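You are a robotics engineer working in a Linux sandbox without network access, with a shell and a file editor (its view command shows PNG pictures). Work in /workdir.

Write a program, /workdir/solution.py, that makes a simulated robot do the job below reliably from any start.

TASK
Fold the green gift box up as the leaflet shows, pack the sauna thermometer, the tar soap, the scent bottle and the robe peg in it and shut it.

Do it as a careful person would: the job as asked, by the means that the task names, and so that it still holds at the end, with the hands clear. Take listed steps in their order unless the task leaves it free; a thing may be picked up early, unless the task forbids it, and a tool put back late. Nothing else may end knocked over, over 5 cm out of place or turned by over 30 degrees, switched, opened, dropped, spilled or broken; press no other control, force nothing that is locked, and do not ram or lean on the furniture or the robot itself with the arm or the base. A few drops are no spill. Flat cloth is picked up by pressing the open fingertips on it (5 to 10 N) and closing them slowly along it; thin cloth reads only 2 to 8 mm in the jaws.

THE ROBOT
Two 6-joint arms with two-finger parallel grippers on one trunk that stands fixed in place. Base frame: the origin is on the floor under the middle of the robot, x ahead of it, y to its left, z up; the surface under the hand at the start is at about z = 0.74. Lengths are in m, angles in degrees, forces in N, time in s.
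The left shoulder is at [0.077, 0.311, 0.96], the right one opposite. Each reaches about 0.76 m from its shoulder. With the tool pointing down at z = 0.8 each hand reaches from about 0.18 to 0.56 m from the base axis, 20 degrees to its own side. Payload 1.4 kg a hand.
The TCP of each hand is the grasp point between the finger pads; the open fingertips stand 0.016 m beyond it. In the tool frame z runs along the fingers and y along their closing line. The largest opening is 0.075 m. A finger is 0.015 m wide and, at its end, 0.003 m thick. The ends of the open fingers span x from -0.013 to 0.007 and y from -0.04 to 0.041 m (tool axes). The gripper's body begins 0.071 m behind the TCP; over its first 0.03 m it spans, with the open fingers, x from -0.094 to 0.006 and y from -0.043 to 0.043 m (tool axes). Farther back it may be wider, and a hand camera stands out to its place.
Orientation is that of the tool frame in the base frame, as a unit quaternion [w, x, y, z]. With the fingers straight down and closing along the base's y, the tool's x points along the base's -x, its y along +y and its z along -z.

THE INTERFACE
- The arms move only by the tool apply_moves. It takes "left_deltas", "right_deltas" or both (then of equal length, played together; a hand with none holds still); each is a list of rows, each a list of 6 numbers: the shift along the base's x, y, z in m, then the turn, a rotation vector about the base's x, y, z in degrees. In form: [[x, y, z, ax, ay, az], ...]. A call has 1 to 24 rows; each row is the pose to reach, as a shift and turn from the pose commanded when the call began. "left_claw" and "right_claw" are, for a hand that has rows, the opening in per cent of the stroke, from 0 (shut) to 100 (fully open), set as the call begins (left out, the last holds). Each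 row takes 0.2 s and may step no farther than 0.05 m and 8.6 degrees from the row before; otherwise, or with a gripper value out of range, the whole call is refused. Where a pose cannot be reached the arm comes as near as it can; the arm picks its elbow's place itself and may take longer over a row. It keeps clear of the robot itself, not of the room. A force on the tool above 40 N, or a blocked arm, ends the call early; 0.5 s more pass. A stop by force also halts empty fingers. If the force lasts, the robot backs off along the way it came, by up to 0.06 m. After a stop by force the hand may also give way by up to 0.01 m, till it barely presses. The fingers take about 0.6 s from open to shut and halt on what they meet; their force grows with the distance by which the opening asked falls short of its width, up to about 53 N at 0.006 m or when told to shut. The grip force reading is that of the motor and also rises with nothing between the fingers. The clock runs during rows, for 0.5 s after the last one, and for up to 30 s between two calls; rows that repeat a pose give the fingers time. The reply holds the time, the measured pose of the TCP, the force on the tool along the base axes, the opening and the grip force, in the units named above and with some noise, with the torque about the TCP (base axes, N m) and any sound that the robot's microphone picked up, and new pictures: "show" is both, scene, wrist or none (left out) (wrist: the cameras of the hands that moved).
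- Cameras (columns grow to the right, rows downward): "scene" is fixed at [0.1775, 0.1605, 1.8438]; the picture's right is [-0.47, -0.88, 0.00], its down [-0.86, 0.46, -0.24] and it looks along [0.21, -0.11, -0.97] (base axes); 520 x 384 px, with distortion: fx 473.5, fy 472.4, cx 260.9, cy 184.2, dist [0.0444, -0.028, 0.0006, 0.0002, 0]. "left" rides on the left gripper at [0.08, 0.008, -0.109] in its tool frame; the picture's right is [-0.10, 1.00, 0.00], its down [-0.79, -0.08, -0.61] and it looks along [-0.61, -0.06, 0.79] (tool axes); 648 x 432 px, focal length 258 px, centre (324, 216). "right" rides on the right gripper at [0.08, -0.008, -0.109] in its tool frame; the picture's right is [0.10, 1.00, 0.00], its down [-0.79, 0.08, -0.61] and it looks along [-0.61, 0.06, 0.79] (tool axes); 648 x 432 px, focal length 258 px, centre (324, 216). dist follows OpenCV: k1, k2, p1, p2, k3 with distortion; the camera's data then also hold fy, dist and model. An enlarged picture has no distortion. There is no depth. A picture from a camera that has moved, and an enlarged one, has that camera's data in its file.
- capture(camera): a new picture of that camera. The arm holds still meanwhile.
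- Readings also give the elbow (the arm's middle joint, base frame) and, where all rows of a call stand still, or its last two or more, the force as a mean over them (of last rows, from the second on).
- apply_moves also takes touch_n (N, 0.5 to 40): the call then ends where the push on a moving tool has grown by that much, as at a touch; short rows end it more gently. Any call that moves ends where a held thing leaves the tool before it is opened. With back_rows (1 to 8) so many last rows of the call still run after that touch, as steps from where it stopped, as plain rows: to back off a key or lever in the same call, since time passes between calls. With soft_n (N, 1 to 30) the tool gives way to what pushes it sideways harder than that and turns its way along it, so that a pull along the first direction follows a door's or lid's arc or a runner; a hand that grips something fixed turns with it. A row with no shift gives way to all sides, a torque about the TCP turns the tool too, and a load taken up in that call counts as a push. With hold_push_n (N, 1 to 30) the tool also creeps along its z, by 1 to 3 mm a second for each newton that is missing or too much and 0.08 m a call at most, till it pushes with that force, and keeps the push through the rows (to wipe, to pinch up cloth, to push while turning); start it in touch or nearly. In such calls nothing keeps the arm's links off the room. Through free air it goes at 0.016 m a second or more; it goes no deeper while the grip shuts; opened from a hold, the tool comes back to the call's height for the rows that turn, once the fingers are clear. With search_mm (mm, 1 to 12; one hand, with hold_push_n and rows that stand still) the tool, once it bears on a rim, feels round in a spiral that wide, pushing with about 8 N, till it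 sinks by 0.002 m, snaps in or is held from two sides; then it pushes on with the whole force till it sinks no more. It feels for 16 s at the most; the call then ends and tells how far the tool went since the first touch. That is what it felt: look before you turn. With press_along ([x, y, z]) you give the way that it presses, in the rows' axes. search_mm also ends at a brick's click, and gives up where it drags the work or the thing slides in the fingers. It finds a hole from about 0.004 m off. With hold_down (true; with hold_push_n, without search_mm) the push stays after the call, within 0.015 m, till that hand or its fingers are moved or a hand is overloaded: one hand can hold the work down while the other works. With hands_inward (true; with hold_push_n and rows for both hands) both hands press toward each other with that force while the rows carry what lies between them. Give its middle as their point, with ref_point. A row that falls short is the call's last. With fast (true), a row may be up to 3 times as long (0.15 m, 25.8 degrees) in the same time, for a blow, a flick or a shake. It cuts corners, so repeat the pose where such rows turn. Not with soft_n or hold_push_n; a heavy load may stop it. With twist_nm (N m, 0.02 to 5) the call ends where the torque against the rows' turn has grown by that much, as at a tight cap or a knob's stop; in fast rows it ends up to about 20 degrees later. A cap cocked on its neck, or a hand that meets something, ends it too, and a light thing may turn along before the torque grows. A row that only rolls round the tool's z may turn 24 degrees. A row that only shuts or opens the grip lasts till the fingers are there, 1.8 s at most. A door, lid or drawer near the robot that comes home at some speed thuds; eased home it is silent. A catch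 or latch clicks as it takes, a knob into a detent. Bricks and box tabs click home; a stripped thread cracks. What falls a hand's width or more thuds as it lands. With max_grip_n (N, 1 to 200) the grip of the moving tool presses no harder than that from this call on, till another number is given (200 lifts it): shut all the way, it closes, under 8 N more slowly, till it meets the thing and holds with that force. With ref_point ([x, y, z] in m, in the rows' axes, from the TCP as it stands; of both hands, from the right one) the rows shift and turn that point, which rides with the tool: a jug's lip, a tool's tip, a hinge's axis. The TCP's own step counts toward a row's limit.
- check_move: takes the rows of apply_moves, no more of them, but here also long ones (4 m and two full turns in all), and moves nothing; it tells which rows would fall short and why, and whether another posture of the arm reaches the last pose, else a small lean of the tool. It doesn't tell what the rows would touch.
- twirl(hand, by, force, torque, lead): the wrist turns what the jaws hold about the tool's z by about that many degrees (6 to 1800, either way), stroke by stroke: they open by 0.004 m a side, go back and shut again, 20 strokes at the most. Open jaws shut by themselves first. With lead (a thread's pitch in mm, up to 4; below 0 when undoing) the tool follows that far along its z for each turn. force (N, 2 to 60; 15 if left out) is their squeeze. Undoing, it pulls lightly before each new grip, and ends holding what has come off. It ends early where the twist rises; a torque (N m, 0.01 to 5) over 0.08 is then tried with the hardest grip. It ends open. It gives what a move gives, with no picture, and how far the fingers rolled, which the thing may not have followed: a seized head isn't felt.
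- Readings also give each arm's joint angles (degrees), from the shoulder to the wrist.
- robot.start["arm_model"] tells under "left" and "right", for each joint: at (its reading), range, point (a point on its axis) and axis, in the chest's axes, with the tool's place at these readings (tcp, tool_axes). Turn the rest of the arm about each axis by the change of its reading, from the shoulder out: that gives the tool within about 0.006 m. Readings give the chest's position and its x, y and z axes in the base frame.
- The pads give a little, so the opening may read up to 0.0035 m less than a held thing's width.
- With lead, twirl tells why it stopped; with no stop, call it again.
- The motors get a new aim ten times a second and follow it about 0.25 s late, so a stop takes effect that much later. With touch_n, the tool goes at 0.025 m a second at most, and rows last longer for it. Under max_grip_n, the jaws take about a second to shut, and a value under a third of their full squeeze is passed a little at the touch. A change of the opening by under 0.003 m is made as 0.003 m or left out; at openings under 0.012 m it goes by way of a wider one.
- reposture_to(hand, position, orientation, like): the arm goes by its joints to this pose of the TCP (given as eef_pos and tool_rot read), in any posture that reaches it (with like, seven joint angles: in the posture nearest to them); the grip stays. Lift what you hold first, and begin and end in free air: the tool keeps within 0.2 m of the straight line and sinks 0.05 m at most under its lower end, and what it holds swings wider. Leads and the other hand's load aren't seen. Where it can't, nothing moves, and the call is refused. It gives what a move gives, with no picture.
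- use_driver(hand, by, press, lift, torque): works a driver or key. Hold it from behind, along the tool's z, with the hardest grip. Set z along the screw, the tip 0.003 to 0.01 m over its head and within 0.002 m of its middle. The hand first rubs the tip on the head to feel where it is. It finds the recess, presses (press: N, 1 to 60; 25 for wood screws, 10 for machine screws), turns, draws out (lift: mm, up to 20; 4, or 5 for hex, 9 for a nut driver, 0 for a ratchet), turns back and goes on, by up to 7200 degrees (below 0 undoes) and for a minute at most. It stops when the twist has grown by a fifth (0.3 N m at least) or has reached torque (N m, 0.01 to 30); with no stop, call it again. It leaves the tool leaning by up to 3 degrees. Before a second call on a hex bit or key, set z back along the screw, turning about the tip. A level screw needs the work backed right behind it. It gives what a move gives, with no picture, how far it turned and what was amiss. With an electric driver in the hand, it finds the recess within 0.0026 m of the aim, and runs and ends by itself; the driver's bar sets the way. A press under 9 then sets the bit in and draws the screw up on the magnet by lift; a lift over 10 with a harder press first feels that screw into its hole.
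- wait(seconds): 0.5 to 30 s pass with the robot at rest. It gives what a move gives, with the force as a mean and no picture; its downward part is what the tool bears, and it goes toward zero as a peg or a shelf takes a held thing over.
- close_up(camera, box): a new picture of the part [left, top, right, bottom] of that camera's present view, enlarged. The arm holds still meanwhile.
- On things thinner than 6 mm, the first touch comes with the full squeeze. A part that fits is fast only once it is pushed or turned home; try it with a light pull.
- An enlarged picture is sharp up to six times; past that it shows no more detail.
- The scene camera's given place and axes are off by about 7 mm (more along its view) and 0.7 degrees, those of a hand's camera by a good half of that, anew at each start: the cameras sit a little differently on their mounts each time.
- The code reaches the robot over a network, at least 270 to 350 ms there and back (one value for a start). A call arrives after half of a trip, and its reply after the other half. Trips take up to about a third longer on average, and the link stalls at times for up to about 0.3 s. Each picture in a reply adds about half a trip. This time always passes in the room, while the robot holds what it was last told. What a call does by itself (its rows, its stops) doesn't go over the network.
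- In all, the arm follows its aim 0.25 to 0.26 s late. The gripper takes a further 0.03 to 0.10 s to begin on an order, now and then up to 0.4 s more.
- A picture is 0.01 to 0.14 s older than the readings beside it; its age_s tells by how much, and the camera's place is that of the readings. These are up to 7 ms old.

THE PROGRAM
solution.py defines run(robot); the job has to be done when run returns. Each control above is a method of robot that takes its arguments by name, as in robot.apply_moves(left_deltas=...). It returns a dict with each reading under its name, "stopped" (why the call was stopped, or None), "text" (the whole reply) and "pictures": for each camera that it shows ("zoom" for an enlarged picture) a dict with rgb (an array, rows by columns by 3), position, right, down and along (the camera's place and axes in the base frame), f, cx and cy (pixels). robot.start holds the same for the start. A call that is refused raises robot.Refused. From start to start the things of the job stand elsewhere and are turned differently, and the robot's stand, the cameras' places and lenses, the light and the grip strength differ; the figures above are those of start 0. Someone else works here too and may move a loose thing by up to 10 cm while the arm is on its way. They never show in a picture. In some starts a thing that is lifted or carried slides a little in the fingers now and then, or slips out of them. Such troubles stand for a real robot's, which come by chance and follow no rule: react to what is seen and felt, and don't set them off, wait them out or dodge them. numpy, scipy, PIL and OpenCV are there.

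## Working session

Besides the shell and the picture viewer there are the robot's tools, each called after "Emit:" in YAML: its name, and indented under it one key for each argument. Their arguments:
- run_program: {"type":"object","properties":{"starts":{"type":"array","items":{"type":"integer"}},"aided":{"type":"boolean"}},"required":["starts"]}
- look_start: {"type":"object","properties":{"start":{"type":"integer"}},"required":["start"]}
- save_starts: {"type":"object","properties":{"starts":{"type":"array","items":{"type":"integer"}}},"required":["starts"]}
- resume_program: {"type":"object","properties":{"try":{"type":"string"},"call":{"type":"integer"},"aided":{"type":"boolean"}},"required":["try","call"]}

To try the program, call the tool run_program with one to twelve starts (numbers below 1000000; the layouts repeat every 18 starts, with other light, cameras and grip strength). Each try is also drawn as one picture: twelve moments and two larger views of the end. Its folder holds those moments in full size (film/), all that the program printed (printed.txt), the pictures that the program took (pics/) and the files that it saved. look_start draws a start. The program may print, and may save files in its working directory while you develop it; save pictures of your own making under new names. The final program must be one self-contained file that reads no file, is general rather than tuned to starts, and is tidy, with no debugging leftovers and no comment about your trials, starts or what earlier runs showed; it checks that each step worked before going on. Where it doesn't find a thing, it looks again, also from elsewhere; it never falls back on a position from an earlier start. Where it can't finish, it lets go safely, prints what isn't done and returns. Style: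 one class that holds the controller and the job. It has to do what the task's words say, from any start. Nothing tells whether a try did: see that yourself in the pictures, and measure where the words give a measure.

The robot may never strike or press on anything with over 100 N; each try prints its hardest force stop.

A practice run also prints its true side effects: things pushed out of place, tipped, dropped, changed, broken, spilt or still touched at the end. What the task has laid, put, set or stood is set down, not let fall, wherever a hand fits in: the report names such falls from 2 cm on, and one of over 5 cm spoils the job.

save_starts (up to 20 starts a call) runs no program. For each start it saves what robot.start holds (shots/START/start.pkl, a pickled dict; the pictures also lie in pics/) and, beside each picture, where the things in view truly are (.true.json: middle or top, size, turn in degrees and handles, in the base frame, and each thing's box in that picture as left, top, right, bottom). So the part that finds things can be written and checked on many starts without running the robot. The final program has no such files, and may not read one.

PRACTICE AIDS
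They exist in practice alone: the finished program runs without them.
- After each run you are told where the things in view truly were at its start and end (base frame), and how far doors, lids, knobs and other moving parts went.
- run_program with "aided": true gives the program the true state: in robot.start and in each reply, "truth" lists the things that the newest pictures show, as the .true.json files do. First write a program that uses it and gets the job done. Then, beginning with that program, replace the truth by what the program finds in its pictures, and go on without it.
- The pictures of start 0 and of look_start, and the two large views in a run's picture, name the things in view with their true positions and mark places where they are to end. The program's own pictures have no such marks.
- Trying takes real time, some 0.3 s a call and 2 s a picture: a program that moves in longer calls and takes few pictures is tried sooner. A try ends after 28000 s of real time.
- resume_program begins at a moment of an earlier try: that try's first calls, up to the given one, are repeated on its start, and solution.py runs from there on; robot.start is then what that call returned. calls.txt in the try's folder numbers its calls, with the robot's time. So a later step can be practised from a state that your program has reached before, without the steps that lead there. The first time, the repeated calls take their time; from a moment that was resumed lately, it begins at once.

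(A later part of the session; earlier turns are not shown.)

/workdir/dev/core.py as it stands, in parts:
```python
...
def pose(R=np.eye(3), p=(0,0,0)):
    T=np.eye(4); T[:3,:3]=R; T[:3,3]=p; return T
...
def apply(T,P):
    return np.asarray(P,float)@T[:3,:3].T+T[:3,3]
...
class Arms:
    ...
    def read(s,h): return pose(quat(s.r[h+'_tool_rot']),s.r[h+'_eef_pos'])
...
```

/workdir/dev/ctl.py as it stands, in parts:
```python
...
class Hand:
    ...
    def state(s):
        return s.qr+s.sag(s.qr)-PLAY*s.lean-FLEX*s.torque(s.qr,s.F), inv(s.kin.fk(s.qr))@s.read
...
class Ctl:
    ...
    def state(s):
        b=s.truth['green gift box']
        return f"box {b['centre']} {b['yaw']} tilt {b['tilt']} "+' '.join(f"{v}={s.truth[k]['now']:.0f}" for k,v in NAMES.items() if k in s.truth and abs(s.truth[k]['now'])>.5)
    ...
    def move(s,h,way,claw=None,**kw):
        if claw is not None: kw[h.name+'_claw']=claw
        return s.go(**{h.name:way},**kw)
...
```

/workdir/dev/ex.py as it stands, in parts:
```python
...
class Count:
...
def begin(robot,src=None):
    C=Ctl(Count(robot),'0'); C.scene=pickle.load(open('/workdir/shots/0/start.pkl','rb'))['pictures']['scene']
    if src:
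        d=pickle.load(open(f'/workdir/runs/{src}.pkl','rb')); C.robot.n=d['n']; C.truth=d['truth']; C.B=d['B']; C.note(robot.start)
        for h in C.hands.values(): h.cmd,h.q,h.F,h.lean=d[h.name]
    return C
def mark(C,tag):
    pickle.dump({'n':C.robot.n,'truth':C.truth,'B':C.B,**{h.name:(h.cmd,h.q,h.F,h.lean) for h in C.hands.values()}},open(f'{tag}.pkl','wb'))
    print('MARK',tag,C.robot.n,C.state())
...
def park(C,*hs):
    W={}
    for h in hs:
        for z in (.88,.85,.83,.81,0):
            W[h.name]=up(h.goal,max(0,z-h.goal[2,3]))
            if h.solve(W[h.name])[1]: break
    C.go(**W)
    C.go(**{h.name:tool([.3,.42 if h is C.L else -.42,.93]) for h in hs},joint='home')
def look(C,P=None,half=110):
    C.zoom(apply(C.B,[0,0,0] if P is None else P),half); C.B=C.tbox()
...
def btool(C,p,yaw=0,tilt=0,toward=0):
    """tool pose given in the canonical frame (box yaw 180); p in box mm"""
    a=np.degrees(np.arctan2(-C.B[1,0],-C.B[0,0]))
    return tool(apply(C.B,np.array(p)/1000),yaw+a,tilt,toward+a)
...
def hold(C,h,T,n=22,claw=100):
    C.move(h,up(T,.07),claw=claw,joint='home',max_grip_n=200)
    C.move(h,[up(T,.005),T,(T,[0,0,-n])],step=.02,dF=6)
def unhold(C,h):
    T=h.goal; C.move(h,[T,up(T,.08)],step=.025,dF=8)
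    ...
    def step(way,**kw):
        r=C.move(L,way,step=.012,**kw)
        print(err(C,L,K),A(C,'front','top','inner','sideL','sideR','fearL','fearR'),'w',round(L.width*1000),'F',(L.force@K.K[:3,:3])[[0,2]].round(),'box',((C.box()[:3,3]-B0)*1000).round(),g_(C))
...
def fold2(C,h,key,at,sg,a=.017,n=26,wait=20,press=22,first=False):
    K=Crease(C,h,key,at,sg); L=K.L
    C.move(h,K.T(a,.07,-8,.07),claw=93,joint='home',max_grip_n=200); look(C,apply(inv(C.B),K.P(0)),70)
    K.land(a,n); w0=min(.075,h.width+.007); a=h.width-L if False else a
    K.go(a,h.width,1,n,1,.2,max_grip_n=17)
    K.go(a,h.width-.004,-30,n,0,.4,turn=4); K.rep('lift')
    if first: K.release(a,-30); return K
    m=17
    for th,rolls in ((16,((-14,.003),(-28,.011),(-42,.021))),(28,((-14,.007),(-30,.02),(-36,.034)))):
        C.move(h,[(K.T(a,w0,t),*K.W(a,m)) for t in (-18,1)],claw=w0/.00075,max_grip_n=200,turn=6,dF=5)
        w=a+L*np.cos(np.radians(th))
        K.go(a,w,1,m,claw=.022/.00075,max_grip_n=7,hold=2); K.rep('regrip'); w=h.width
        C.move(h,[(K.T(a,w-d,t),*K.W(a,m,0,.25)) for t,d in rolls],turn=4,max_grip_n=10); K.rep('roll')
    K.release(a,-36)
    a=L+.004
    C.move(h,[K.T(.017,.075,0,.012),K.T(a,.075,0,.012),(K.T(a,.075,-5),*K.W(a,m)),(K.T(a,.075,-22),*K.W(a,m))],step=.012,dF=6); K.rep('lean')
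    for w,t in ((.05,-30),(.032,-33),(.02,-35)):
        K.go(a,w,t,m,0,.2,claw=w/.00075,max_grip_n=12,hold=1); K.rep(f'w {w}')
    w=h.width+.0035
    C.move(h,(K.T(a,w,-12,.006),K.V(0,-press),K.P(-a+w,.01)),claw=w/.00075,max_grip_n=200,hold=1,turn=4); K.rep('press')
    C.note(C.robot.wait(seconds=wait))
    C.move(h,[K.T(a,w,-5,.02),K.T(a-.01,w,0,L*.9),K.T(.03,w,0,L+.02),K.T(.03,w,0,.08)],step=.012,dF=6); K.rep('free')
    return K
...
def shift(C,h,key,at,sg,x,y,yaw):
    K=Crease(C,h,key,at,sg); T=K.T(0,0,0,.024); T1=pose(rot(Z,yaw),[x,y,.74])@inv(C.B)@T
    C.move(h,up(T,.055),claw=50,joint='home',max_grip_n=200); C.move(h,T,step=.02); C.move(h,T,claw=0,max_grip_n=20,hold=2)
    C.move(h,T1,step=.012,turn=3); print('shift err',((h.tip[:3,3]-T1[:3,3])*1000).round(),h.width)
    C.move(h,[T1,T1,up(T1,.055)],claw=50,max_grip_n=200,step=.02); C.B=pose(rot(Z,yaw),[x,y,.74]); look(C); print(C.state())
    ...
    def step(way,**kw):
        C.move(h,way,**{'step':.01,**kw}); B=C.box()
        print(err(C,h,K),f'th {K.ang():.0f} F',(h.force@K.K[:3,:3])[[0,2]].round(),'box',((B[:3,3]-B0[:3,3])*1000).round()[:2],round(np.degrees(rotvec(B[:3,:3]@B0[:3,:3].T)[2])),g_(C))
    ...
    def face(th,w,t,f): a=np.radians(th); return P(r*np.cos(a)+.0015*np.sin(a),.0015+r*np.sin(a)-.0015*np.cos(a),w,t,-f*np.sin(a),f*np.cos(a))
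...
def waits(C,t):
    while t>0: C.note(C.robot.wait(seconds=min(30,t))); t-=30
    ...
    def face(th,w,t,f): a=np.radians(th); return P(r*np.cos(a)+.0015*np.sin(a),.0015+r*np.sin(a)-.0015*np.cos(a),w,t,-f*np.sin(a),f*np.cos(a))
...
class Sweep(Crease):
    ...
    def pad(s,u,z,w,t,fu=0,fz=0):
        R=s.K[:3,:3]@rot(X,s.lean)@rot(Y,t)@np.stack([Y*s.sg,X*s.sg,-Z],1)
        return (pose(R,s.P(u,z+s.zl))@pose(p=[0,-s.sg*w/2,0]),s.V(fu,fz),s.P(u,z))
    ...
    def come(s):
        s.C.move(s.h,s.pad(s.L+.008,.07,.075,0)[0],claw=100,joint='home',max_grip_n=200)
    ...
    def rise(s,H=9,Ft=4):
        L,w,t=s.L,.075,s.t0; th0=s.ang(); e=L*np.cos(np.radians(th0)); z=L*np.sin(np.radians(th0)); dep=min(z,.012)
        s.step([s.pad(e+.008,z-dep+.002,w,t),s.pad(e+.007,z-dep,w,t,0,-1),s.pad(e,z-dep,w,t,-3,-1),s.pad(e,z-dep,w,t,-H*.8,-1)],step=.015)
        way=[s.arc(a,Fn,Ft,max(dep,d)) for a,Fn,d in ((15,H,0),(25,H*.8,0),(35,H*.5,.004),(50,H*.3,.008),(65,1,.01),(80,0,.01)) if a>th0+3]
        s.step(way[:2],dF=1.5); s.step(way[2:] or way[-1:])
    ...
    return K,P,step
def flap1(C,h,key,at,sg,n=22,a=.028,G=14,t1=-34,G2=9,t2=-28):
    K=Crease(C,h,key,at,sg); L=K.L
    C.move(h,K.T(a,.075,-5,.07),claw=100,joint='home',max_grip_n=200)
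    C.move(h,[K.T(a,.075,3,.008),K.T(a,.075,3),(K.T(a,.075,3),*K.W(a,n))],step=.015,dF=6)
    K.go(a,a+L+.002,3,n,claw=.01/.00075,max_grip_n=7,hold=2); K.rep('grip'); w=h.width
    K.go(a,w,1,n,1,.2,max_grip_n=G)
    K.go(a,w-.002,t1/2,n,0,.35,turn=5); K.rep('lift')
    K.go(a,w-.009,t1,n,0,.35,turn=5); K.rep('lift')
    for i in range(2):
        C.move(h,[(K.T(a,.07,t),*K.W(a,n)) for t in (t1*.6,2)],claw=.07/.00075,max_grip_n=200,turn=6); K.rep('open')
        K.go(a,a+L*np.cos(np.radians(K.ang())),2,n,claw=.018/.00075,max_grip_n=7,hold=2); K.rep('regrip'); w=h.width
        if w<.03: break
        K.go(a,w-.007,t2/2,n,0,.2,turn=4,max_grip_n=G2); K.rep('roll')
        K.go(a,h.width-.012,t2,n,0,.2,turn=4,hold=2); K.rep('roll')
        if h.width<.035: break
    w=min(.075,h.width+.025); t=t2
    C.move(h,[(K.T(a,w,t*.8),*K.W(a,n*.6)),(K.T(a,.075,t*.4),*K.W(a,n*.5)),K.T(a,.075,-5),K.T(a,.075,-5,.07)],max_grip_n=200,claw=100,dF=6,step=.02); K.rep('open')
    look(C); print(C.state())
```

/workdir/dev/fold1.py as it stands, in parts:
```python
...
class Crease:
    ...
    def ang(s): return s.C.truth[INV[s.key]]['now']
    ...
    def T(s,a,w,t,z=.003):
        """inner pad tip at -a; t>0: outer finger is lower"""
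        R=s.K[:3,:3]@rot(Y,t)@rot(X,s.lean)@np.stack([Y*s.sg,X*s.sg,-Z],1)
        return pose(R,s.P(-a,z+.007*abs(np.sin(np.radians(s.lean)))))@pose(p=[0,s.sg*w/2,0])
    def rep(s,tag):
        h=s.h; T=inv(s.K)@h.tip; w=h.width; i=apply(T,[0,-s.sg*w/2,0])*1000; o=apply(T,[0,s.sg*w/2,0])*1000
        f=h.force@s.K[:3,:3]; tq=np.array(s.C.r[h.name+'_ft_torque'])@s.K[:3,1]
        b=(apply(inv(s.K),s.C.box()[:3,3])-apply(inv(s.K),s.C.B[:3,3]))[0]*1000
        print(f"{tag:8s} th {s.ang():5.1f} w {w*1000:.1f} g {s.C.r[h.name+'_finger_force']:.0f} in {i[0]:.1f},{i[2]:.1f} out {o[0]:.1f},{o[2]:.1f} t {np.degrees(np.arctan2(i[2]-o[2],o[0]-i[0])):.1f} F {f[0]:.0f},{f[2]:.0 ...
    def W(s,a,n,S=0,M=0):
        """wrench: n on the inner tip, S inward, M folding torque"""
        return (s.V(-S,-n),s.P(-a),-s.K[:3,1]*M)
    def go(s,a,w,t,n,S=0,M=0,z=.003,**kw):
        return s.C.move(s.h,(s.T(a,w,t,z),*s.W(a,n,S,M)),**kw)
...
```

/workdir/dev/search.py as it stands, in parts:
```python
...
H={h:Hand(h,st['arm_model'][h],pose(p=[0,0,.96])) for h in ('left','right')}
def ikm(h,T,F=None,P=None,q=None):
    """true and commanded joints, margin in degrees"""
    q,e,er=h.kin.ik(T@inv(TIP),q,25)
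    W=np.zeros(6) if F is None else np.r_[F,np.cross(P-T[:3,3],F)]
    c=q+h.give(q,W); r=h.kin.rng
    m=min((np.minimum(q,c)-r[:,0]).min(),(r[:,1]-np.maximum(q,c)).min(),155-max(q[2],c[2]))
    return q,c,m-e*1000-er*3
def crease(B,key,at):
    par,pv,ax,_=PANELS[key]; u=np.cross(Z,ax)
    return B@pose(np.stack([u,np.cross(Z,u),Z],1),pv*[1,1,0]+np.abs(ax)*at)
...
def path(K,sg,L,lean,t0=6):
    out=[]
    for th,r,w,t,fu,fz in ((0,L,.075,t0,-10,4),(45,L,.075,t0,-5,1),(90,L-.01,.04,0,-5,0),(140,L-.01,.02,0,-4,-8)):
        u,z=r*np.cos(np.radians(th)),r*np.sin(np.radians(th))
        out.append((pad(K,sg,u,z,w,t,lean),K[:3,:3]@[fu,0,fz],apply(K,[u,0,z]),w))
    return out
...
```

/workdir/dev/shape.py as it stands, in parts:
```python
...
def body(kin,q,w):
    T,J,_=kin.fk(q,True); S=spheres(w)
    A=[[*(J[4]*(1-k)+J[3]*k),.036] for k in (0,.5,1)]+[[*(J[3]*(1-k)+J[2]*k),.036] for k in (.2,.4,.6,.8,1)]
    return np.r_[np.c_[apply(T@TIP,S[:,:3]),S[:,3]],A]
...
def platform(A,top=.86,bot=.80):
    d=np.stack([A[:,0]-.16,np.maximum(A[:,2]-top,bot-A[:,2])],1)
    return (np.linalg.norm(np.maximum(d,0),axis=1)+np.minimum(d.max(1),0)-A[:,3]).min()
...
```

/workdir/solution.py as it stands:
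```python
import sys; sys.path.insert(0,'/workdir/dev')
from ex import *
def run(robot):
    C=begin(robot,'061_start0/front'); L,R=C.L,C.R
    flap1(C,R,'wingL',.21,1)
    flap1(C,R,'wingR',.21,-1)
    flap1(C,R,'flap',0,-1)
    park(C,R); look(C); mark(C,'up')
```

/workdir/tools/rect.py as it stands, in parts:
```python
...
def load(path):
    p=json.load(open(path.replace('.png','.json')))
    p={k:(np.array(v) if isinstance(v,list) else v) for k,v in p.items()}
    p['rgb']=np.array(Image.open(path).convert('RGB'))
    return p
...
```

```bash
cd /workdir; sed -i "s/flap1(C,R,'wingR',.21,-1)/flap1(C,R,'wingR',.21,1)/" solution.py; python3 dev/dry.py; python3 - <<'EOF'
import sys; sys.path.insert(0,'/workdir/dev')
from search import *
h=H['right']; B=pose(rot(Z,180),[.377,.007,.74]); K=crease(B,'wingR',.21)
for sg in (1,-1):
  for lean in (-10,0,10):
    R=K[:3,:3]@rot(Y,3)@rot(X,lean)@np.stack([Y*sg,X*sg,-Z],1); P=apply(K,[-.028,0,.003]); T=pose(R,P)@pose(p=[0,sg*.0375,0])
    q,c,m=ikm(h,T,np.array([0,0,-22]),P); print(sg,lean,q.round(),(c-q).round(1),(h.fk(c)[:3,3]-T[:3,3]).round(3),[round(platform(body(h.kin,x,.075),.85)*1000) for x in (q,c)])
EOF
```

```text
TIGHT ['run:6', 'flap1:362'] joint 29 plat 2 gap 460 elbow 17 ('right', 3, array([ 36.,  18., 143.,  16.,  92., -54.]))
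TIGHT ['run:6', 'flap1:363'] joint 30 plat 9 gap 465 elbow 17 ('right', 3, array([ 36.,  19., 143.,  16.,  92., -54.]))
TIGHT ['run:6', 'flap1:368'] joint 30 plat 10 gap 465 elbow 18 ('right', 4, array([ 24.,  44., 104.,  59.,  78., -69.]))
dry ok
1 -10 [ 28.  14. 148.  11.  83. -61.] [ 0.   4.   2.9  6.4 -4.6  1.2] [-0.069 -0.02  -0.016] [45, -6]
1 0 [ 35.  19. 142.  16.  92. -55.] [ 0.   3.9  2.5  2.3 -8.9  0.3] [-0.055 -0.003 -0.019] [45, 7]
1 10 [ 41.  25. 135.  23. 100. -49.] [  0.    3.7   1.9  -2.7 -12.3  -0.6] [-0.04   0.016 -0.027] [46, 23]
-1 -10 [  6.  15. 153.   7.  80.  96.] [0.  3.8 2.7 8.4 9.8 0.6] [-0.072 -0.039 -0.023] [46, -4]
-1 0 [ 15.  13. 151.  13.  91. 105.] [ 0.   4.   3.   8.5  4.3 -0.3] [-0.074 -0.034 -0.018] [45, -11]
-1 10 [ 23.  14. 147.  19. 100. 113.] [ 0.   4.   2.9  6.6 -1.1 -1.2] [-0.067 -0.024 -0.015] [45, -5]
```

```bash
cd /workdir; sed -i "s/def flap1(C,h,key,at,sg,n=22/def flap1(C,h,key,at,sg,lean=0,n=22/; s/^    K=Crease(C,h,key,at,sg); L=K.L\$/    K=Crease(C,h,key,at,sg); L=K.L/" dev/ex.py; python3 - <<'EOF'
s=open('/workdir/dev/ex.py').read()
a=s.index('def flap1'); s=s[:a]+s[a:].replace("K=Crease(C,h,key,at,sg); L=K.L","K=Crease(C,h,key,at,sg); L=K.L; K.lean=lean")
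open('/workdir/dev/ex.py','w').write(s)
EOF
sed -i "s/flap1(C,R,'wingR',.21,1)/flap1(C,R,'wingR',.21,1,lean=7)/" solution.py; python3 dev/dry.py
```

```text
dry ok
```

Emit:
resume_program:
  try: "061_start0"
  call: 185
  aided: true

```text
start 0: the program crashed; ended at 462 s after 15 calls; force stops 0; side effects: none; picture: runs/062_start0/film.png
truly, at the start (base frame, m): green gift box middle [0.347, 0.009, 0.741], turned -166.0 degrees; sauna thermometer middle [0.52, 0.206, 0.752], turned 115.0 degrees; green gift box inside top [0.348, 0.008, 0.743], turned -166.0 degrees; tar soap middle [0.466, 0.365, 0.752], turned -55.0 degrees; scent bottle middle [0.255, -0.38, 0.752], turned -120.0 degrees; robe peg middle [0.385, -0.379, 0.755], turned 104.0 degrees; green gift box lid middle [0.396, -0.191, 0.741], turned to 0.0 degrees (shut 90.0, open 0.0); green gift box right lid wing middle [0.285, -0.222, 0.741], turned to 0.0 degrees (shut 90.0, open 0.0); green gift box back wall middle [0.372, -0.094, 0.741], turned to -0.0 degrees (shut 90.0, open 0.0); green gift box right back ear middle [0.25, -0.123, 0.741], turned to 0.0 degrees (shut 90.0, open 0.0); green gift box lid flap middle [0.419, -0.284, 0.741], turned to 0.0 degrees (shut 90.0, open 0.0); green gift box left lid wing middle [0.509, -0.167, 0.741], turned to 0.0 degrees (shut 90.0, open 0.0); green gift box left back ear middle [0.494, -0.063, 0.741], turned to 0.0 degrees (shut 90.0, open 0.0); green gift box right side middle [0.225, -0.021, 0.741], turned to 0.0 degrees (shut 90.0, open 0.0); green gift box left side middle [0.469, 0.039, 0.741], turned to 0.0 degrees (shut 90.0, open 0.0); green gift box front wall middle [0.322, 0.112, 0.741], turned to -0.0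 degrees (shut 90.0, open 0.0)
truly, at the end (base frame, m): green gift box middle [0.379, 0.005, 0.742], turned -180.0 degrees; sauna thermometer middle [0.529, 0.211, 0.752], turned 118.0 degrees; green gift box inside top [0.379, 0.003, 0.743], turned -180.0 degrees; tar soap middle [0.466, 0.365, 0.752], turned -55.0 degrees; robe peg middle [0.385, -0.379, 0.755], turned 104.0 degrees; green gift box right lid wing middle [0.264, -0.205, 0.742], turned to 0.4 degrees (shut 90.0, open 0.0); green gift box lid middle [0.38, -0.202, 0.741], turned to 0.0 degrees (shut 90.0, open 0.0); green gift box right back ear middle [0.306, -0.072, 0.765], turned to 92.9 degrees (shut 90.0, open 0.0); green gift box lid flap middle [0.38, -0.298, 0.742], turned to 0.4 degrees (shut 90.0, open 0.0); green gift box back wall middle [0.38, -0.101, 0.742], turned to -0.0 degrees (shut 90.0, open 0.0); green gift box right side middle [0.279, 0.004, 0.766], turned to 91.5 degrees (shut 90.0, open 0.0); green gift box left back ear middle [0.453, -0.073, 0.765], turned to 90.4 degrees (shut 90.0, open 0.0); green gift box left lid wing middle [0.495, -0.205, 0.742], turned to 1.6 degrees (shut 90.0, open 0.0); green gift box left side middle [0.48, 0.005, 0.766], turned to 91.5 degrees (shut 90.0, open 0.0); green gift box inner wall middle [0.379, 0.079, 0.766], turned to 88.8 degrees (shut 90.0, open 0.0); green gift box wall top middle [0.379, 0.083, 0.79], turned to 90.4 degrees (shut 90.0, open 0.0)
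truly, parts that move: green gift box lid turns from 90 (shut) to 0 (open) degrees: 0 at the start, -0.2 to 0.1 on the way, 0 at the end; green gift box right lid wing turns from 90 (shut) to 0 (open) degrees: 0 at the start, 0 to 0.4 on the way, 0.4 at the end; green gift box back wall turns from 90 (shut) to 0 (open) degrees: -0 at the start, -0.1 to 3.1 on the way, -0 at the end; green gift box right back ear turns from 90 (shut) to 0 (open) degrees: 0 at the start, 0 to 93.1 on the way, 92.9 at the end; green gift box lid flap turns from 90 (shut) to 0 (open) degrees: 0 at the start, 0 to 0.4 on the way, 0.4 at the end; green gift box left lid wing turns from 90 (shut) to 0 (open) degrees: 0 at the start, 0 to 5.1 on the way, 1.6 at the end; green gift box left back ear turns from 90 (shut) to 0 (open) degrees: 0 at the start, 0 to 90.5 on the way, 90.4 at the end; green gift box right side turns from 90 (shut) to 0 (open) degrees: 0 at the start, 0 to 91.5 on the way, 91.5 at the end
grip     th   0.9 w 62.8 g 11 in -23.5,-0.7 out 39.3,-3.3 t 2.4 F -1,17 M 0.61 box 0
lift     th   0.9 w 15.2 g 0 in -17.2,0.5 out -2.5,4.6 t -15.4 F -2,19 M 0.04 box 3
   TEXT ['stopped in row 4 (right hand): the arm was blocked (hand on something outside); the commanded pose is now the measured one']
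   STOPPED stopped in row 4 (right hand): the arm was blocked (hand on something outside); the commanded pose is now the measured one
lift     th   1.0 w 9.4 g 0 in -20.3,4.3 out -12.3,9.2 t -31.7 F 1,2 M -0.05 box 1
open     th   1.0 w 69.8 g 0 in -22.1,-1.4 out 47.7,-2.7 t 1.1 F -1,24 M 0.82 box 1
regrip   th   1.1 w 62.8 g 10 in -22.6,-1.5 out 40.2,-3.8 t 2.1 F 3,23 M 0.86 box 1
roll     th   1.6 w 45.6 g 0 in -22.0,-0.9 out 22.2,10.5 t -14.4 F 0,21 M 0.49 box 1
   TEXT ['stopped in row 6 (right hand): the arm was blocked (hand on something outside); the commanded pose is now the measured one']
   STOPPED stopped in row 6 (right hand): the arm was blocked (hand on something outside); the commanded pose is now the measured one
roll     th   1.6 w 17.5 g 0 in -18.8,2.7 out -3.4,11.0 t -28.3 F 1,2 M -0.07 box 3
open     th   1.6 w 74.9 g 0 in -38.4,65.5 out 36.4,69.0 t -2.6 F -1,-2 M -0.06 box 1
box [0.379, 0.005, 0.742] -180.0 tilt 0 front=89 top=90 inner=89 sideR=92 sideL=92 fearR=90 fearL=90 bearR=93 bearL=90 wingL=2
   TEXT ["right hand out of reach, approached as far as the arm can: row 10 (row 10: the arm would meet the robot's body; short by 0.01 m and 3.0 degrees)"]
out of reach
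```

```bash
cd /workdir; python3 - <<'EOF'
s=open('/workdir/dev/ex.py').read()
a=s.index('def flap1'); s=s[:a]+'''def flap1(C,h,key,at,sg,lean=0,n=24,a=.028,G=19,t1=-32,G2=9,t2=-28):
    K=Crease(C,h,key,at,sg); L=K.L; K.lean=lean
    C.move(h,K.T(a,.075,-5,.07),claw=100,joint='home',max_grip_n=200)
    C.move(h,[K.T(a,.075,3,.008),K.T(a,.075,3),(K.T(a,.075,3),*K.W(a,n))],step=.015,dF=6)
    K.go(a,a+L+.002,3,n,claw=.046/.00075,max_grip_n=7,hold=2); K.rep('grip'); w=h.width
    K.go(a,w,1,n,1,.2,max_grip_n=G); K.rep('G')
    K.go(a,w-.002,-20,n,0,.4,turn=5); K.rep('lift')
    K.go(a,w-.008,t1,n-3,0,.3,turn=5,max_grip_n=11); K.rep('lift')
    for i in range(2):
        C.move(h,[(K.T(a,.07,t),*K.W(a,n-5)) for t in (t1*.6,2)],claw=.07/.00075,max_grip_n=200,turn=6); K.rep('open')
        if K.ang()<8: break
        K.go(a,a+L*np.cos(np.radians(K.ang())),2,n-3,claw=.022/.00075,max_grip_n=7,hold=2); K.rep('regrip'); w=h.width
        if w<.035: break
        K.go(a,w-.007,t2/2,n-3,0,.2,turn=4,max_grip_n=G2); K.rep('roll')
        K.go(a,max(.024,h.width-.012),t2,n-5,0,.2,turn=4,hold=2); K.rep('roll')
        if h.width<.035: break
    w=min(.075,h.width+.025); t=t2
    C.move(h,[(K.T(a,.075,-5),*K.W(a,n*.5)),K.T(a,.075,-5),K.T(a,.075,-5,.07)],max_grip_n=200,claw=100,dF=6,step=.02); K.rep('open')
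    look(C); print(C.state())
'''
open('/workdir/dev/ex.py','w').write(s)
EOF
sed -i "/wingR/d" solution.py; python3 dev/dry.py
```

```text
dry ok
```

Emit:
resume_program:
  try: "061_start0"
  call: 185
  aided: true

```text
start 0: the program ran to its end; ended at 479 s after 28 calls; force stops 0; side effects: none; picture: runs/063_start0/film.png
truly, at the start (base frame, m): green gift box middle [0.347, 0.009, 0.741], turned -166.0 degrees; sauna thermometer middle [0.52, 0.206, 0.752], turned 115.0 degrees; green gift box inside top [0.348, 0.008, 0.743], turned -166.0 degrees; tar soap middle [0.466, 0.365, 0.752], turned -55.0 degrees; scent bottle middle [0.255, -0.38, 0.752], turned -120.0 degrees; robe peg middle [0.385, -0.379, 0.755], turned 104.0 degrees; green gift box lid middle [0.396, -0.191, 0.741], turned to 0.0 degrees (shut 90.0, open 0.0); green gift box right lid wing middle [0.285, -0.222, 0.741], turned to 0.0 degrees (shut 90.0, open 0.0); green gift box back wall middle [0.372, -0.094, 0.741], turned to -0.0 degrees (shut 90.0, open 0.0); green gift box right back ear middle [0.25, -0.123, 0.741], turned to 0.0 degrees (shut 90.0, open 0.0); green gift box lid flap middle [0.419, -0.284, 0.741], turned to 0.0 degrees (shut 90.0, open 0.0); green gift box left lid wing middle [0.509, -0.167, 0.741], turned to 0.0 degrees (shut 90.0, open 0.0); green gift box left back ear middle [0.494, -0.063, 0.741], turned to 0.0 degrees (shut 90.0, open 0.0); green gift box right side middle [0.225, -0.021, 0.741], turned to 0.0 degrees (shut 90.0, open 0.0); green gift box left side middle [0.469, 0.039, 0.741], turned to 0.0 degrees (shut 90.0, open 0.0); green gift box front wall middle [0.322, 0.112, 0.741], turned to -0.0 degrees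 (shut 90.0, open 0.0)
truly, at the end (base frame, m): green gift box middle [0.378, 0.013, 0.742], turned 180.0 degrees; sauna thermometer middle [0.529, 0.211, 0.752], turned 118.0 degrees; green gift box inside top [0.378, 0.011, 0.743], turned 180.0 degrees; tar soap middle [0.466, 0.365, 0.752], turned -55.0 degrees; scent bottle middle [0.255, -0.38, 0.752], turned -120.0 degrees; robe peg middle [0.385, -0.379, 0.755], turned 104.0 degrees; green gift box lid flap middle [0.377, -0.286, 0.753], turned to 36.1 degrees (shut 90.0, open 0.0); green gift box right lid wing middle [0.262, -0.196, 0.742], turned to 0.3 degrees (shut 90.0, open 0.0); green gift box lid middle [0.377, -0.193, 0.741], turned to 0.0 degrees (shut 90.0, open 0.0); green gift box left lid wing middle [0.493, -0.197, 0.743], turned to 4.0 degrees (shut 90.0, open 0.0); green gift box wall top middle [0.378, 0.092, 0.79], turned to 90.3 degrees (shut 90.0, open 0.0); green gift box front wall middle [0.378, 0.095, 0.766], turned to 89.4 degrees (shut 90.0, open 0.0); green gift box inner wall middle [0.378, 0.088, 0.766], turned to 88.8 degrees (shut 90.0, open 0.0); green gift box back wall middle [0.378, -0.093, 0.742], turned to -0.0 degrees (shut 90.0, open 0.0); green gift box right back ear middle [0.304, -0.064, 0.765], turned to 92.8 degrees (shut 90.0, open 0.0); green gift box left back ear middle [0.452, -0.065, 0.765], turned to 90.2 degrees (shut 90.0, open 0.0)
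truly, parts that move: green gift box lid turns from 90 (shut) to 0 (open) degrees: 0 at the start, -0.2 to 0.1 on the way, 0 at the end; green gift box right lid wing turns from 90 (shut) to 0 (open) degrees: 0 at the start, 0 to 0.3 on the way, 0.3 at the end; green gift box back wall turns from 90 (shut) to 0 (open) degrees: -0 at the start, -0.1 to 0.1 on the way, -0 at the end; green gift box right back ear turns from 90 (shut) to 0 (open) degrees: 0 at the start, 0 to 93 on the way, 92.8 at the end; green gift box lid flap turns from 90 (shut) to 0 (open) degrees: 0 at the start, 0 to 72.7 on the way, 36.1 at the end; green gift box left lid wing turns from 90 (shut) to 0 (open) degrees: 0 at the start, 0 to 4.9 on the way, 4 at the end; green gift box left back ear turns from 90 (shut) to 0 (open) degrees: 0 at the start, 0 to 90.5 on the way, 90.2 at the end; green gift box right side turns from 90 (shut) to 0 (open) degrees: 0 at the start, 0 to 91.5 on the way, 91.5 at the end
grip     th   0.7 w 63.6 g 15 in -24.4,-0.6 out 39.2,-3.2 t 2.3 F 2,20 M 0.73 box 0
G        th   4.9 w 62.0 g 15 in -22.4,-0.5 out 39.5,0.1 t -0.5 F 4,19 M 0.88 box 0
lift     th   3.9 w 46.4 g 0 in -22.3,-0.3 out 21.2,15.7 t -20.2 F 1,19 M 0.50 box 1
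   TEXT ['stopped in row 3 (right hand): the arm was blocked (hand on something outside); the commanded pose is now the measured one']
   STOPPED stopped in row 3 (right hand): the arm was blocked (hand on something outside); the commanded pose is now the measured one
lift     th   3.9 w 47.2 g 0 in -20.3,4.5 out 19.4,30.0 t -32.8 F 1,2 M -0.05 box 0
open     th   3.9 w 69.8 g 0 in -22.8,-1.2 out 47.0,-2.8 t 1.3 F -1,21 M 0.69 box 0
open     th   3.9 w 74.9 g 0 in -39.5,64.2 out 35.3,67.4 t -2.5 F 0,-2 M -0.08 box 0
box [0.378, 0.007, 0.742] 180.0 tilt 0 front=89 top=90 inner=89 sideR=92 sideL=92 fearR=90 fearL=90 bearR=93 bearL=90 wingL=4
grip     th   0.3 w 65.1 g 20 in -24.9,-3.3 out 40.2,-5.5 t 1.9 F 2,31 M 1.15 box -0
G        th   5.0 w 65.1 g 20 in -24.9,-0.9 out 40.2,0.0 t -0.8 F 2,31 M 1.22 box -0
lift     th  40.1 w 55.0 g 7 in -16.9,1.0 out 33.2,23.7 t -24.4 F -1,28 M 0.67 box -1
lift     th  15.6 w 47.2 g 0 in -14.4,2.6 out 23.4,30.8 t -36.8 F 0,24 M 0.38 box -2
open     th  15.6 w 70.2 g 0 in -17.0,-0.3 out 53.1,2.7 t -2.5 F 0,24 M 0.77 box -2
regrip   th  15.7 w 55.0 g 2 in -16.9,-0.6 out 38.0,0.1 t -0.8 F 1,28 M 0.83 box -2
roll     th  42.9 w 51.5 g 7 in -16.1,0.5 out 32.4,17.7 t -19.5 F 1,27 M 0.65 box -2
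roll     th  63.1 w 46.8 g 5 in -15.2,2.2 out 23.6,28.4 t -34.0 F 2,25 M 0.32 box -2
open     th  29.6 w 69.4 g 0 in -15.7,-0.5 out 53.6,2.7 t -2.7 F 1,27 M 0.88 box -2
regrip   th  29.8 w 51.1 g 0 in -15.5,-0.4 out 35.6,0.5 t -1.1 F 1,28 M 0.84 box -2
roll     th  57.3 w 42.1 g 8 in -11.3,0.8 out 28.2,15.4 t -20.3 F 1,25 M 0.40 box -2
roll     th  72.7 w 33.1 g 7 in -5.3,3.1 out 21.2,22.9 t -36.7 F 5,19 M 0.18 box -4
open     th  36.1 w 74.9 g 0 in -20.6,60.7 out 53.6,70.5 t -7.5 F 1,-3 M -0.06 box -6
box [0.378, 0.013, 0.742] 180.0 tilt 0 front=89 top=90 inner=89 flap=36 sideR=92 sideL=92 fearR=90 fearL=90 bearR=93 bearL=90 wingL=4
MARK up 213 box [0.378, 0.013, 0.742] 180.0 tilt 0 front=89 top=90 inner=89 flap=36 sideR=92 sideL=92 fearR=90 fearL=90 bearR=93 bearL=90 wingL=4
```

```bash
cd /workdir; sed -n 185,192p runs/063_start0/calls.txt | cut -c1-400; grep -n "grip\|lift\|held" runs/048_start0/printed.txt runs/052_start0/printed.txt | cut -c1-140; python3 - <<'EOF'
import sys; sys.path.insert(0,'/workdir/dev')
from search import *
B=pose(rot(Z,180),[.377,.007,.74])
for hn,key,at,sg in (('right','wingL',.21,1),('right','wingL',.21,-1),('right','flap',0,-1),('left','sideL',-.045,1),('right','sideR',.03,1)):
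    h=H[hn]; K=crease(B,key,at)
    R=K[:3,:3]@rot(Y,3)@np.stack([Y*sg,X*sg,-Z],1); P=apply(K,[-.028,0,.003]); T=pose(R,P)@pose(p=[0,sg*.0375,0])
    q,c,m=ikm(h,T,np.array([0,0,-22]),P); _,p,a=h.kin.fk(q,True); J=np.cross(a,P-p).T; Cc=J@np.diag(1/KP+np.radians(FLEX))@J.T
    print(key,sg,q.round(),(c-q).round(1),(h.fk(c)[:3,3]-T[:3,3]).round(3),'Kz',np.linalg.inv(Cc)[2].round())
EOF
```

```text
185 422.6 s close_up
186 426.9 s apply_moves
187 429.8 s apply_moves
188 431.2 s apply_moves
189 432.3 s apply_moves
190 434.2 s apply_moves
191 436.2 s apply_moves
192 439.2 s apply_moves
runs/048_start0/printed.txt:1:grip     th   0.0 w 65.9 g 9 in -20.3,2.6 out 45.5,-0.7 t 2.9 F 4,21 M 0.59 box 1
runs/048_start0/printed.txt:2:lift     th  13.7 w 47.2 g 0 in -12.0,3.9 out 30.1,25.1 t -26.7 F 1,20 M 0.36 box -0
runs/048_start0/printed.txt:3:held     th  13.7 w 47.2 g 0 in -12.0,3.9 out 30.1,25.1 t -26.7 F 1,20 M 0.36 box 2
runs/052_start0/printed.txt:1:grip     th   0.1 w 72.5 g 4 in -17.8,3.1 out 54.7,0.7 t 1.9 F 0,24 M 0.54 box 0
runs/052_start0/printed.txt:2:lift     th  39.6 w 59.3 g 6 in -11.0,4.2 out 41.4,31.9 t -27.8 F 2,21 M 0.69 box 1
runs/052_start0/printed.txt:3:held     th  14.0 w 59.3 g 6 in -11.0,4.2 out 41.4,31.9 t -27.8 F 2,21 M 0.69 box 4
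wingL 1 [ 7. 51. 84. 48. 90. 97.] [ 0.   6.1  2.8 -6.4  7.   0.3] [-0.014 -0.024 -0.058] Kz [-16. -72. 404.]
wingL -1 [ 18.  55.  77.  52.  89. -72.] [ 0.   6.1  2.6 -8.8 -3.9 -0.3] [-0.008  0.01  -0.059] Kz [-12.  32. 380.]
flap -1 [  1.  37. 111.  33.  87.   1.] [ 0.   4.8  2.3 -6.1  6.7 -0.3] [-0.01  -0.022 -0.034] Kz [ -20. -115.  604.]
sideL 1 [ 34.  77.  31.  74.  88. -56.] [ 0.   7.2  3.  -9.4 -1.5 -0.3] [-0.007 -0.001 -0.077] Kz [ -4.  -7. 289.]
sideR 1 [ 59.  39. 107.  33.  93. -32.] [ 0.   5.6  2.9 -1.6 -8.9  0.3] [-0.044 -0.018 -0.04 ] Kz [-161.   -4.  552.]
```

```bash
cd /workdir; python3 - <<'EOF'
s=open('/workdir/dev/ex.py').read()
a=s.index('def flap1'); s=s[:a]+'''def flap1(C,h,key,at,sg,lean=0,n=24,a=.028,G=16,t1=-30,G2=11,t2=-30):
    K=Crease(C,h,key,at,sg); L=K.L; K.lean=lean
    def S(w,t,n,M=0): return (K.T(a,w,t),*K.W(a,n,0,M))
    C.move(h,K.T(a,.075,-5,.07),claw=100,joint='home',max_grip_n=200)
    C.move(h,[K.T(a,.075,3,.008),K.T(a,.075,3),S(.075,3,n)],step=.015,dF=6)
    for i in range(3):
        K.go(a,a+L*np.cos(np.radians(K.ang())),3,n,claw=.03/.00075,max_grip_n=6,hold=2); K.rep('grip'); w=h.width
        if w<.035: break
        dw=(.008,.016,.026)[i]; a=w-L*np.cos(np.radians(K.ang())) if i else w-L
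        C.move(h,[S(w,3,n),S(w,-2,n,.2),S(w-dw*.25,t1/2,n-1,.25),S(w-dw,t1,n-6,.2)],turn=8,dF=9,claw=max(.022,w-dw-.008)/.00075,max_grip_n=G2 if i else G); K.rep('roll')
        a=.028
        C.move(h,[S(.075,-5,10),K.T(a,.075,0,.008),K.T(a,.075,3),S(.075,3,n)],claw=100,max_grip_n=200,turn=8,dF=6); K.rep('open')
    C.move(h,[K.T(a,.075,-5),K.T(a,.075,-5,.07)],max_grip_n=200,claw=100,dF=8,step=.02); K.rep('open')
    look(C); print(C.state())
'''
open('/workdir/dev/ex.py','w').write(s)
EOF
python3 dev/dry.py
```

```text
dry ok
```

Emit:
resume_program:
  try: "061_start0"
  call: 185
  aided: true

```text
start 0: the program ran to its end; ended at 493 s after 29 calls; force stops 0; side effects: none; picture: runs/064_start0/film.png
truly, at the start (base frame, m): green gift box middle [0.347, 0.009, 0.741], turned -166.0 degrees; sauna thermometer middle [0.52, 0.206, 0.752], turned 115.0 degrees; green gift box inside top [0.348, 0.008, 0.743], turned -166.0 degrees; tar soap middle [0.466, 0.365, 0.752], turned -55.0 degrees; scent bottle middle [0.255, -0.38, 0.752], turned -120.0 degrees; robe peg middle [0.385, -0.379, 0.755], turned 104.0 degrees; green gift box lid middle [0.396, -0.191, 0.741], turned to 0.0 degrees (shut 90.0, open 0.0); green gift box right lid wing middle [0.285, -0.222, 0.741], turned to 0.0 degrees (shut 90.0, open 0.0); green gift box back wall middle [0.372, -0.094, 0.741], turned to -0.0 degrees (shut 90.0, open 0.0); green gift box right back ear middle [0.25, -0.123, 0.741], turned to 0.0 degrees (shut 90.0, open 0.0); green gift box lid flap middle [0.419, -0.284, 0.741], turned to 0.0 degrees (shut 90.0, open 0.0); green gift box left lid wing middle [0.509, -0.167, 0.741], turned to 0.0 degrees (shut 90.0, open 0.0);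 green gift box left back ear middle [0.494, -0.063, 0.741], turned to 0.0 degrees (shut 90.0, open 0.0); green gift box right side middle [0.225, -0.021, 0.741], turned to 0.0 degrees (shut 90.0, open 0.0); green gift box left side middle [0.469, 0.039, 0.741], turned to 0.0 degrees (shut 90.0, open 0.0); green gift box front wall middle [0.322, 0.112, 0.741], turned to -0.0 degrees (shut 90.0, open 0.0)
truly, at the end (base frame, m): green gift box middle [0.374, 0.016, 0.742], turned 178.0 degrees; sauna thermometer middle [0.529, 0.211, 0.752], turned 118.0 degrees; green gift box inside top [0.374, 0.015, 0.743], turned 178.0 degrees; tar soap middle [0.466, 0.365, 0.752], turned -55.0 degrees; scent bottle middle [0.255, -0.38, 0.752], turned -120.0 degrees; robe peg middle [0.385, -0.379, 0.755], turned 104.0 degrees; green gift box lid flap middle [0.362, -0.279, 0.756], turned to 48.7 degrees (shut 90.0, open 0.0); green gift box right lid wing middle [0.25, -0.188, 0.742], turned to 0.5 degrees (shut 90.0, open 0.0); green gift box lid middle [0.366, -0.19, 0.741], turned to 0.0 degrees (shut 90.0, open 0.0); green gift box left lid wing middle [0.479, -0.197, 0.75], turned to 26.8 degrees (shut 90.0, open 0.0); green gift box wall top middle [0.377, 0.095, 0.79], turned to 90.3 degrees (shut 90.0, open 0.0); green gift box front wall middle [0.377, 0.098, 0.766], turned to 89.4 degrees (shut 90.0, open 0.0); green gift box inner wall middle [0.377, 0.091, 0.766], turned to 88.8 degrees (shut 90.0, open 0.0); green gift box back wall middle [0.37, -0.089, 0.742], turned to -0.0 degrees (shut 90.0, open 0.0); green gift box right back ear middle [0.297, -0.057, 0.765], turned to 92.6 degrees (shut 90.0, open 0.0); green gift box left back ear middle [0.445,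 -0.065, 0.765], turned to 90.0 degrees (shut 90.0, open 0.0)
truly, parts that move: green gift box lid turns from 90 (shut) to 0 (open) degrees: 0 at the start, -0.2 to 0.1 on the way, 0 at the end; green gift box right lid wing turns from 90 (shut) to 0 (open) degrees: 0 at the start, 0 to 0.5 on the way, 0.5 at the end; green gift box back wall turns from 90 (shut) to 0 (open) degrees: -0 at the start, -0.1 to 0.1 on the way, -0 at the end; green gift box right back ear turns from 90 (shut) to 0 (open) degrees: 0 at the start, 0 to 93 on the way, 92.6 at the end; green gift box lid flap turns from 90 (shut) to 0 (open) degrees: 0 at the start, 0 to 91.9 on the way, 48.7 at the end; green gift box left lid wing turns from 90 (shut) to 0 (open) degrees: 0 at the start, 0 to 26.8 on the way, 26.8 at the end; green gift box left back ear turns from 90 (shut) to 0 (open) degrees: 0 at the start, 0 to 90.5 on the way, 90 at the end; green gift box right side turns from 90 (shut) to 0 (open) degrees: 0 at the start, 0 to 91.5 on the way, 91.5 at the end
grip     th   1.3 w 62.4 g 11 in -23.7,-0.9 out 38.7,-3.2 t 2.1 F -1,21 M 0.69 box 0
roll     th  10.7 w 48.8 g 0 in -19.9,2.0 out 22.5,26.2 t -29.8 F 3,13 M 0.31 box 0
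open     th  10.7 w 74.1 g 0 in -31.4,0.5 out 42.5,-4.4 t 3.8 F -9,24 M -0.70 box 0
grip     th  11.7 w 62.4 g 12 in -24.1,-0.8 out 38.2,-3.1 t 2.1 F -2,18 M 0.64 box 0
roll     th  11.8 w 40.6 g 0 in -21.5,1.8 out 13.6,22.2 t -30.3 F 5,10 M 0.13 box 0
open     th  11.8 w 73.7 g 0 in -31.2,0.3 out 42.4,-4.3 t 3.6 F -8,23 M -0.60 box 0
grip     th  12.9 w 62.8 g 11 in -25.8,-0.9 out 37.0,-3.4 t 2.3 F -2,20 M 0.63 box 0
   TEXT ['stopped in row 6 (right hand): the arm was blocked (hand on something outside); the commanded pose is now the measured one']
   STOPPED stopped in row 6 (right hand): the arm was blocked (hand on something outside); the commanded pose is now the measured one
roll     th  26.8 w 44.1 g 0 in -21.0,3.6 out 16.8,26.5 t -31.2 F -1,1 M -0.06 box -3
open     th  26.8 w 74.1 g 0 in -32.2,0.5 out 41.8,-4.6 t 4.0 F -8,24 M -0.70 box -4
open     th  26.8 w 74.9 g 0 in -34.8,66.6 out 39.9,71.2 t -3.5 F -0,-3 M -0.06 box -4
box [0.374, 0.01, 0.742] 178.0 tilt 0 front=89 top=90 inner=89 sideR=92 sideL=92 fearR=90 fearL=90 bearR=93 bearL=90 wingL=27
grip     th   0.3 w 66.7 g 20 in -25.4,-0.3 out 41.3,-2.6 t 2.0 F 3,30 M 1.08 box 1
roll     th  16.5 w 50.7 g 0 in -21.9,2.4 out 21.1,29.2 t -31.9 F -1,19 M 0.30 box 1
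open     th  16.5 w 74.9 g 1 in -25.2,-0.4 out 49.7,-2.6 t 1.7 F -0,30 M 0.94 box 1
grip     th  16.5 w 65.9 g 14 in -25.3,-0.1 out 40.6,-2.4 t 2.0 F 3,30 M 0.97 box 2
roll     th  57.9 w 45.6 g 5 in -14.4,2.8 out 23.2,28.6 t -34.4 F 1,20 M 0.20 box -4
open     th  30.5 w 74.9 g 0 in -25.2,-0.4 out 49.6,-2.6 t 1.7 F 0,30 M 0.95 box -7
grip     th  30.5 w 56.2 g 0 in -25.1,-0.6 out 31.0,-2.7 t 2.2 F 1,31 M 0.98 box -7
roll     th  91.9 w 35.5 g 0 in -21.3,2.0 out 8.8,20.8 t -31.9 F -1,22 M 0.37 box -6
open     th  48.7 w 74.9 g 0 in -22.7,-0.6 out 52.2,-2.0 t 1.1 F 1,30 M 1.07 box -6
open     th  48.7 w 74.9 g 0 in -25.2,65.3 out 49.2,74.1 t -6.8 F 1,-2 M 0.04 box -6
box [0.374, 0.016, 0.742] 178.0 tilt 0 front=89 top=90 inner=89 flap=49 sideR=92 sideL=92 fearR=90 fearL=90 bearR=93 bearL=90 wingL=27
MARK up 214 box [0.374, 0.016, 0.742] 178.0 tilt 0 front=89 top=90 inner=89 flap=49 sideR=92 sideL=92 fearR=90 fearL=90 bearR=93 bearL=90 wingL=27
```

```bash
cd /workdir
cat >> dev/ex.py <<'EOF'
def nip2(C,h,key,at,sg,lean=0,n=24,a=.018,G=17,t1=-26):
    K=Crease(C,h,key,at,sg); L=K.L; K.lean=lean; wo=min(.075,a+L+.008)
    def S(w,t,n,M=0): return (K.T(a,w,t),*K.W(a,n,0,M))
    C.move(h,K.T(a,wo,-5,.07),claw=wo/.00075,joint='home',max_grip_n=200)
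    C.move(h,[K.T(a,wo,2.5,.008),K.T(a,wo,2.5),S(wo,2.5,n)],step=.015,dF=6)
    K.go(a,a+L+.001,3,n,claw=(a+L-.016)/.00075,max_grip_n=7,hold=2); K.rep('grip'); w=h.width
    C.move(h,[S(w,3,n),S(w,-2,n,.2),S(w-.001,t1/2,n-1,.3),S(w-.003,t1,n-5,.3)],turn=7,dF=9,max_grip_n=G); K.rep('roll')
    C.move(h,[S(.075,-8,8),K.T(a,.075,-5,.008),K.T(a,.075,-5,.07)],claw=100,max_grip_n=200,turn=8,dF=6,step=.02); K.rep('open')
def over2(s,end=170,press=6,wait=4,Ft=3.5):
    s.step([s.face(a,Ft) for a in (90,105,120)],claw=40)
    s.step([s.face(135,Ft+1),s.face(150,Ft+1.5),s.face(end,press)],hold=1)
    waits(s.C,wait)
    s.step([s.face(a,0) for a in (140,120,95,75)]+[s.pad(.02,.08,.03,0)],step=.015,dF=6)
EOF
cat > solution.py <<'EOF'
import sys; sys.path.insert(0,'/workdir/dev')
from ex import *
def run(robot):
    C=begin(robot,'061_start0/front'); L,R=C.L,C.R
    shift(C,L,'sideR',0,-1,.345,.2,180) if 0 else shift(C,L,'front',0,1,.345,.2,180)
    nip2(C,L,'wingL',.2,1,lean=-8)
    Th=btool(C,[19,258,3],-62,27,80); hold(C,R,Th,n=20,claw=0)
    S=Sweep(C,L,R,'wingL',.198,1,-17,Th,20,8); S.come(); S.rise(); over2(S)
    unhold(C,R); park(C,L,R); look(C); mark(C,'farwing')
    shift(C,L,'front',0,1,.38,.22,180); park(C,L)
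    nip2(C,R,'wingR',.2,1,lean=6); park(C,R)
    Th=btool(C,[-30,222,3],45,29,122); hold(C,R,Th,n=20,claw=0)
    S=Sweep(C,L,R,'wingR',.2,-1,10,Th,20,8); S.come(); S.rise(); over2(S)
    unhold(C,R); park(C,L,R); look(C); mark(C,'nearwing')
EOF
python3 dev/dry.py
```

```text
TIGHT ['run:13', 'rise:285', 'step:270'] joint 34 plat 45 gap 12 elbow 41 ('right', 4, array([ 31.,  64.,  61.,  55.,  61., -14.]))
TIGHT ['run:13', 'rise:287', 'step:270'] joint 34 plat 54 gap 8 elbow 42 ('right', 4, array([ 31.,  64.,  61.,  55.,  61., -14.]))
TIGHT ['run:13', 'over2:383', 'step:270'] joint 34 plat 104 gap -0 elbow 57 ('right', 4, array([ 31.,  64.,  61.,  55.,  61., -14.]))
TIGHT ['run:13', 'over2:385', 'step:270'] joint 34 plat 76 gap 3 elbow 51 ('right', 4, array([ 31.,  64.,  61.,  55.,  61., -14.]))
dry ok
```

```bash
cd /workdir; sed -i "s/\[-30,222,3\]/[-45,238,3]/; s/shift(C,L,'sideR',0,-1,.345,.2,180) if 0 else //" solution.py; python3 dev/dry.py
```

```text
TIGHT ['run:13', 'over2:383', 'step:270'] joint 31 plat 104 gap 13 elbow 57 ('right', 4, array([ 29.,  66.,  57.,  59.,  61., -17.]))
dry ok
```

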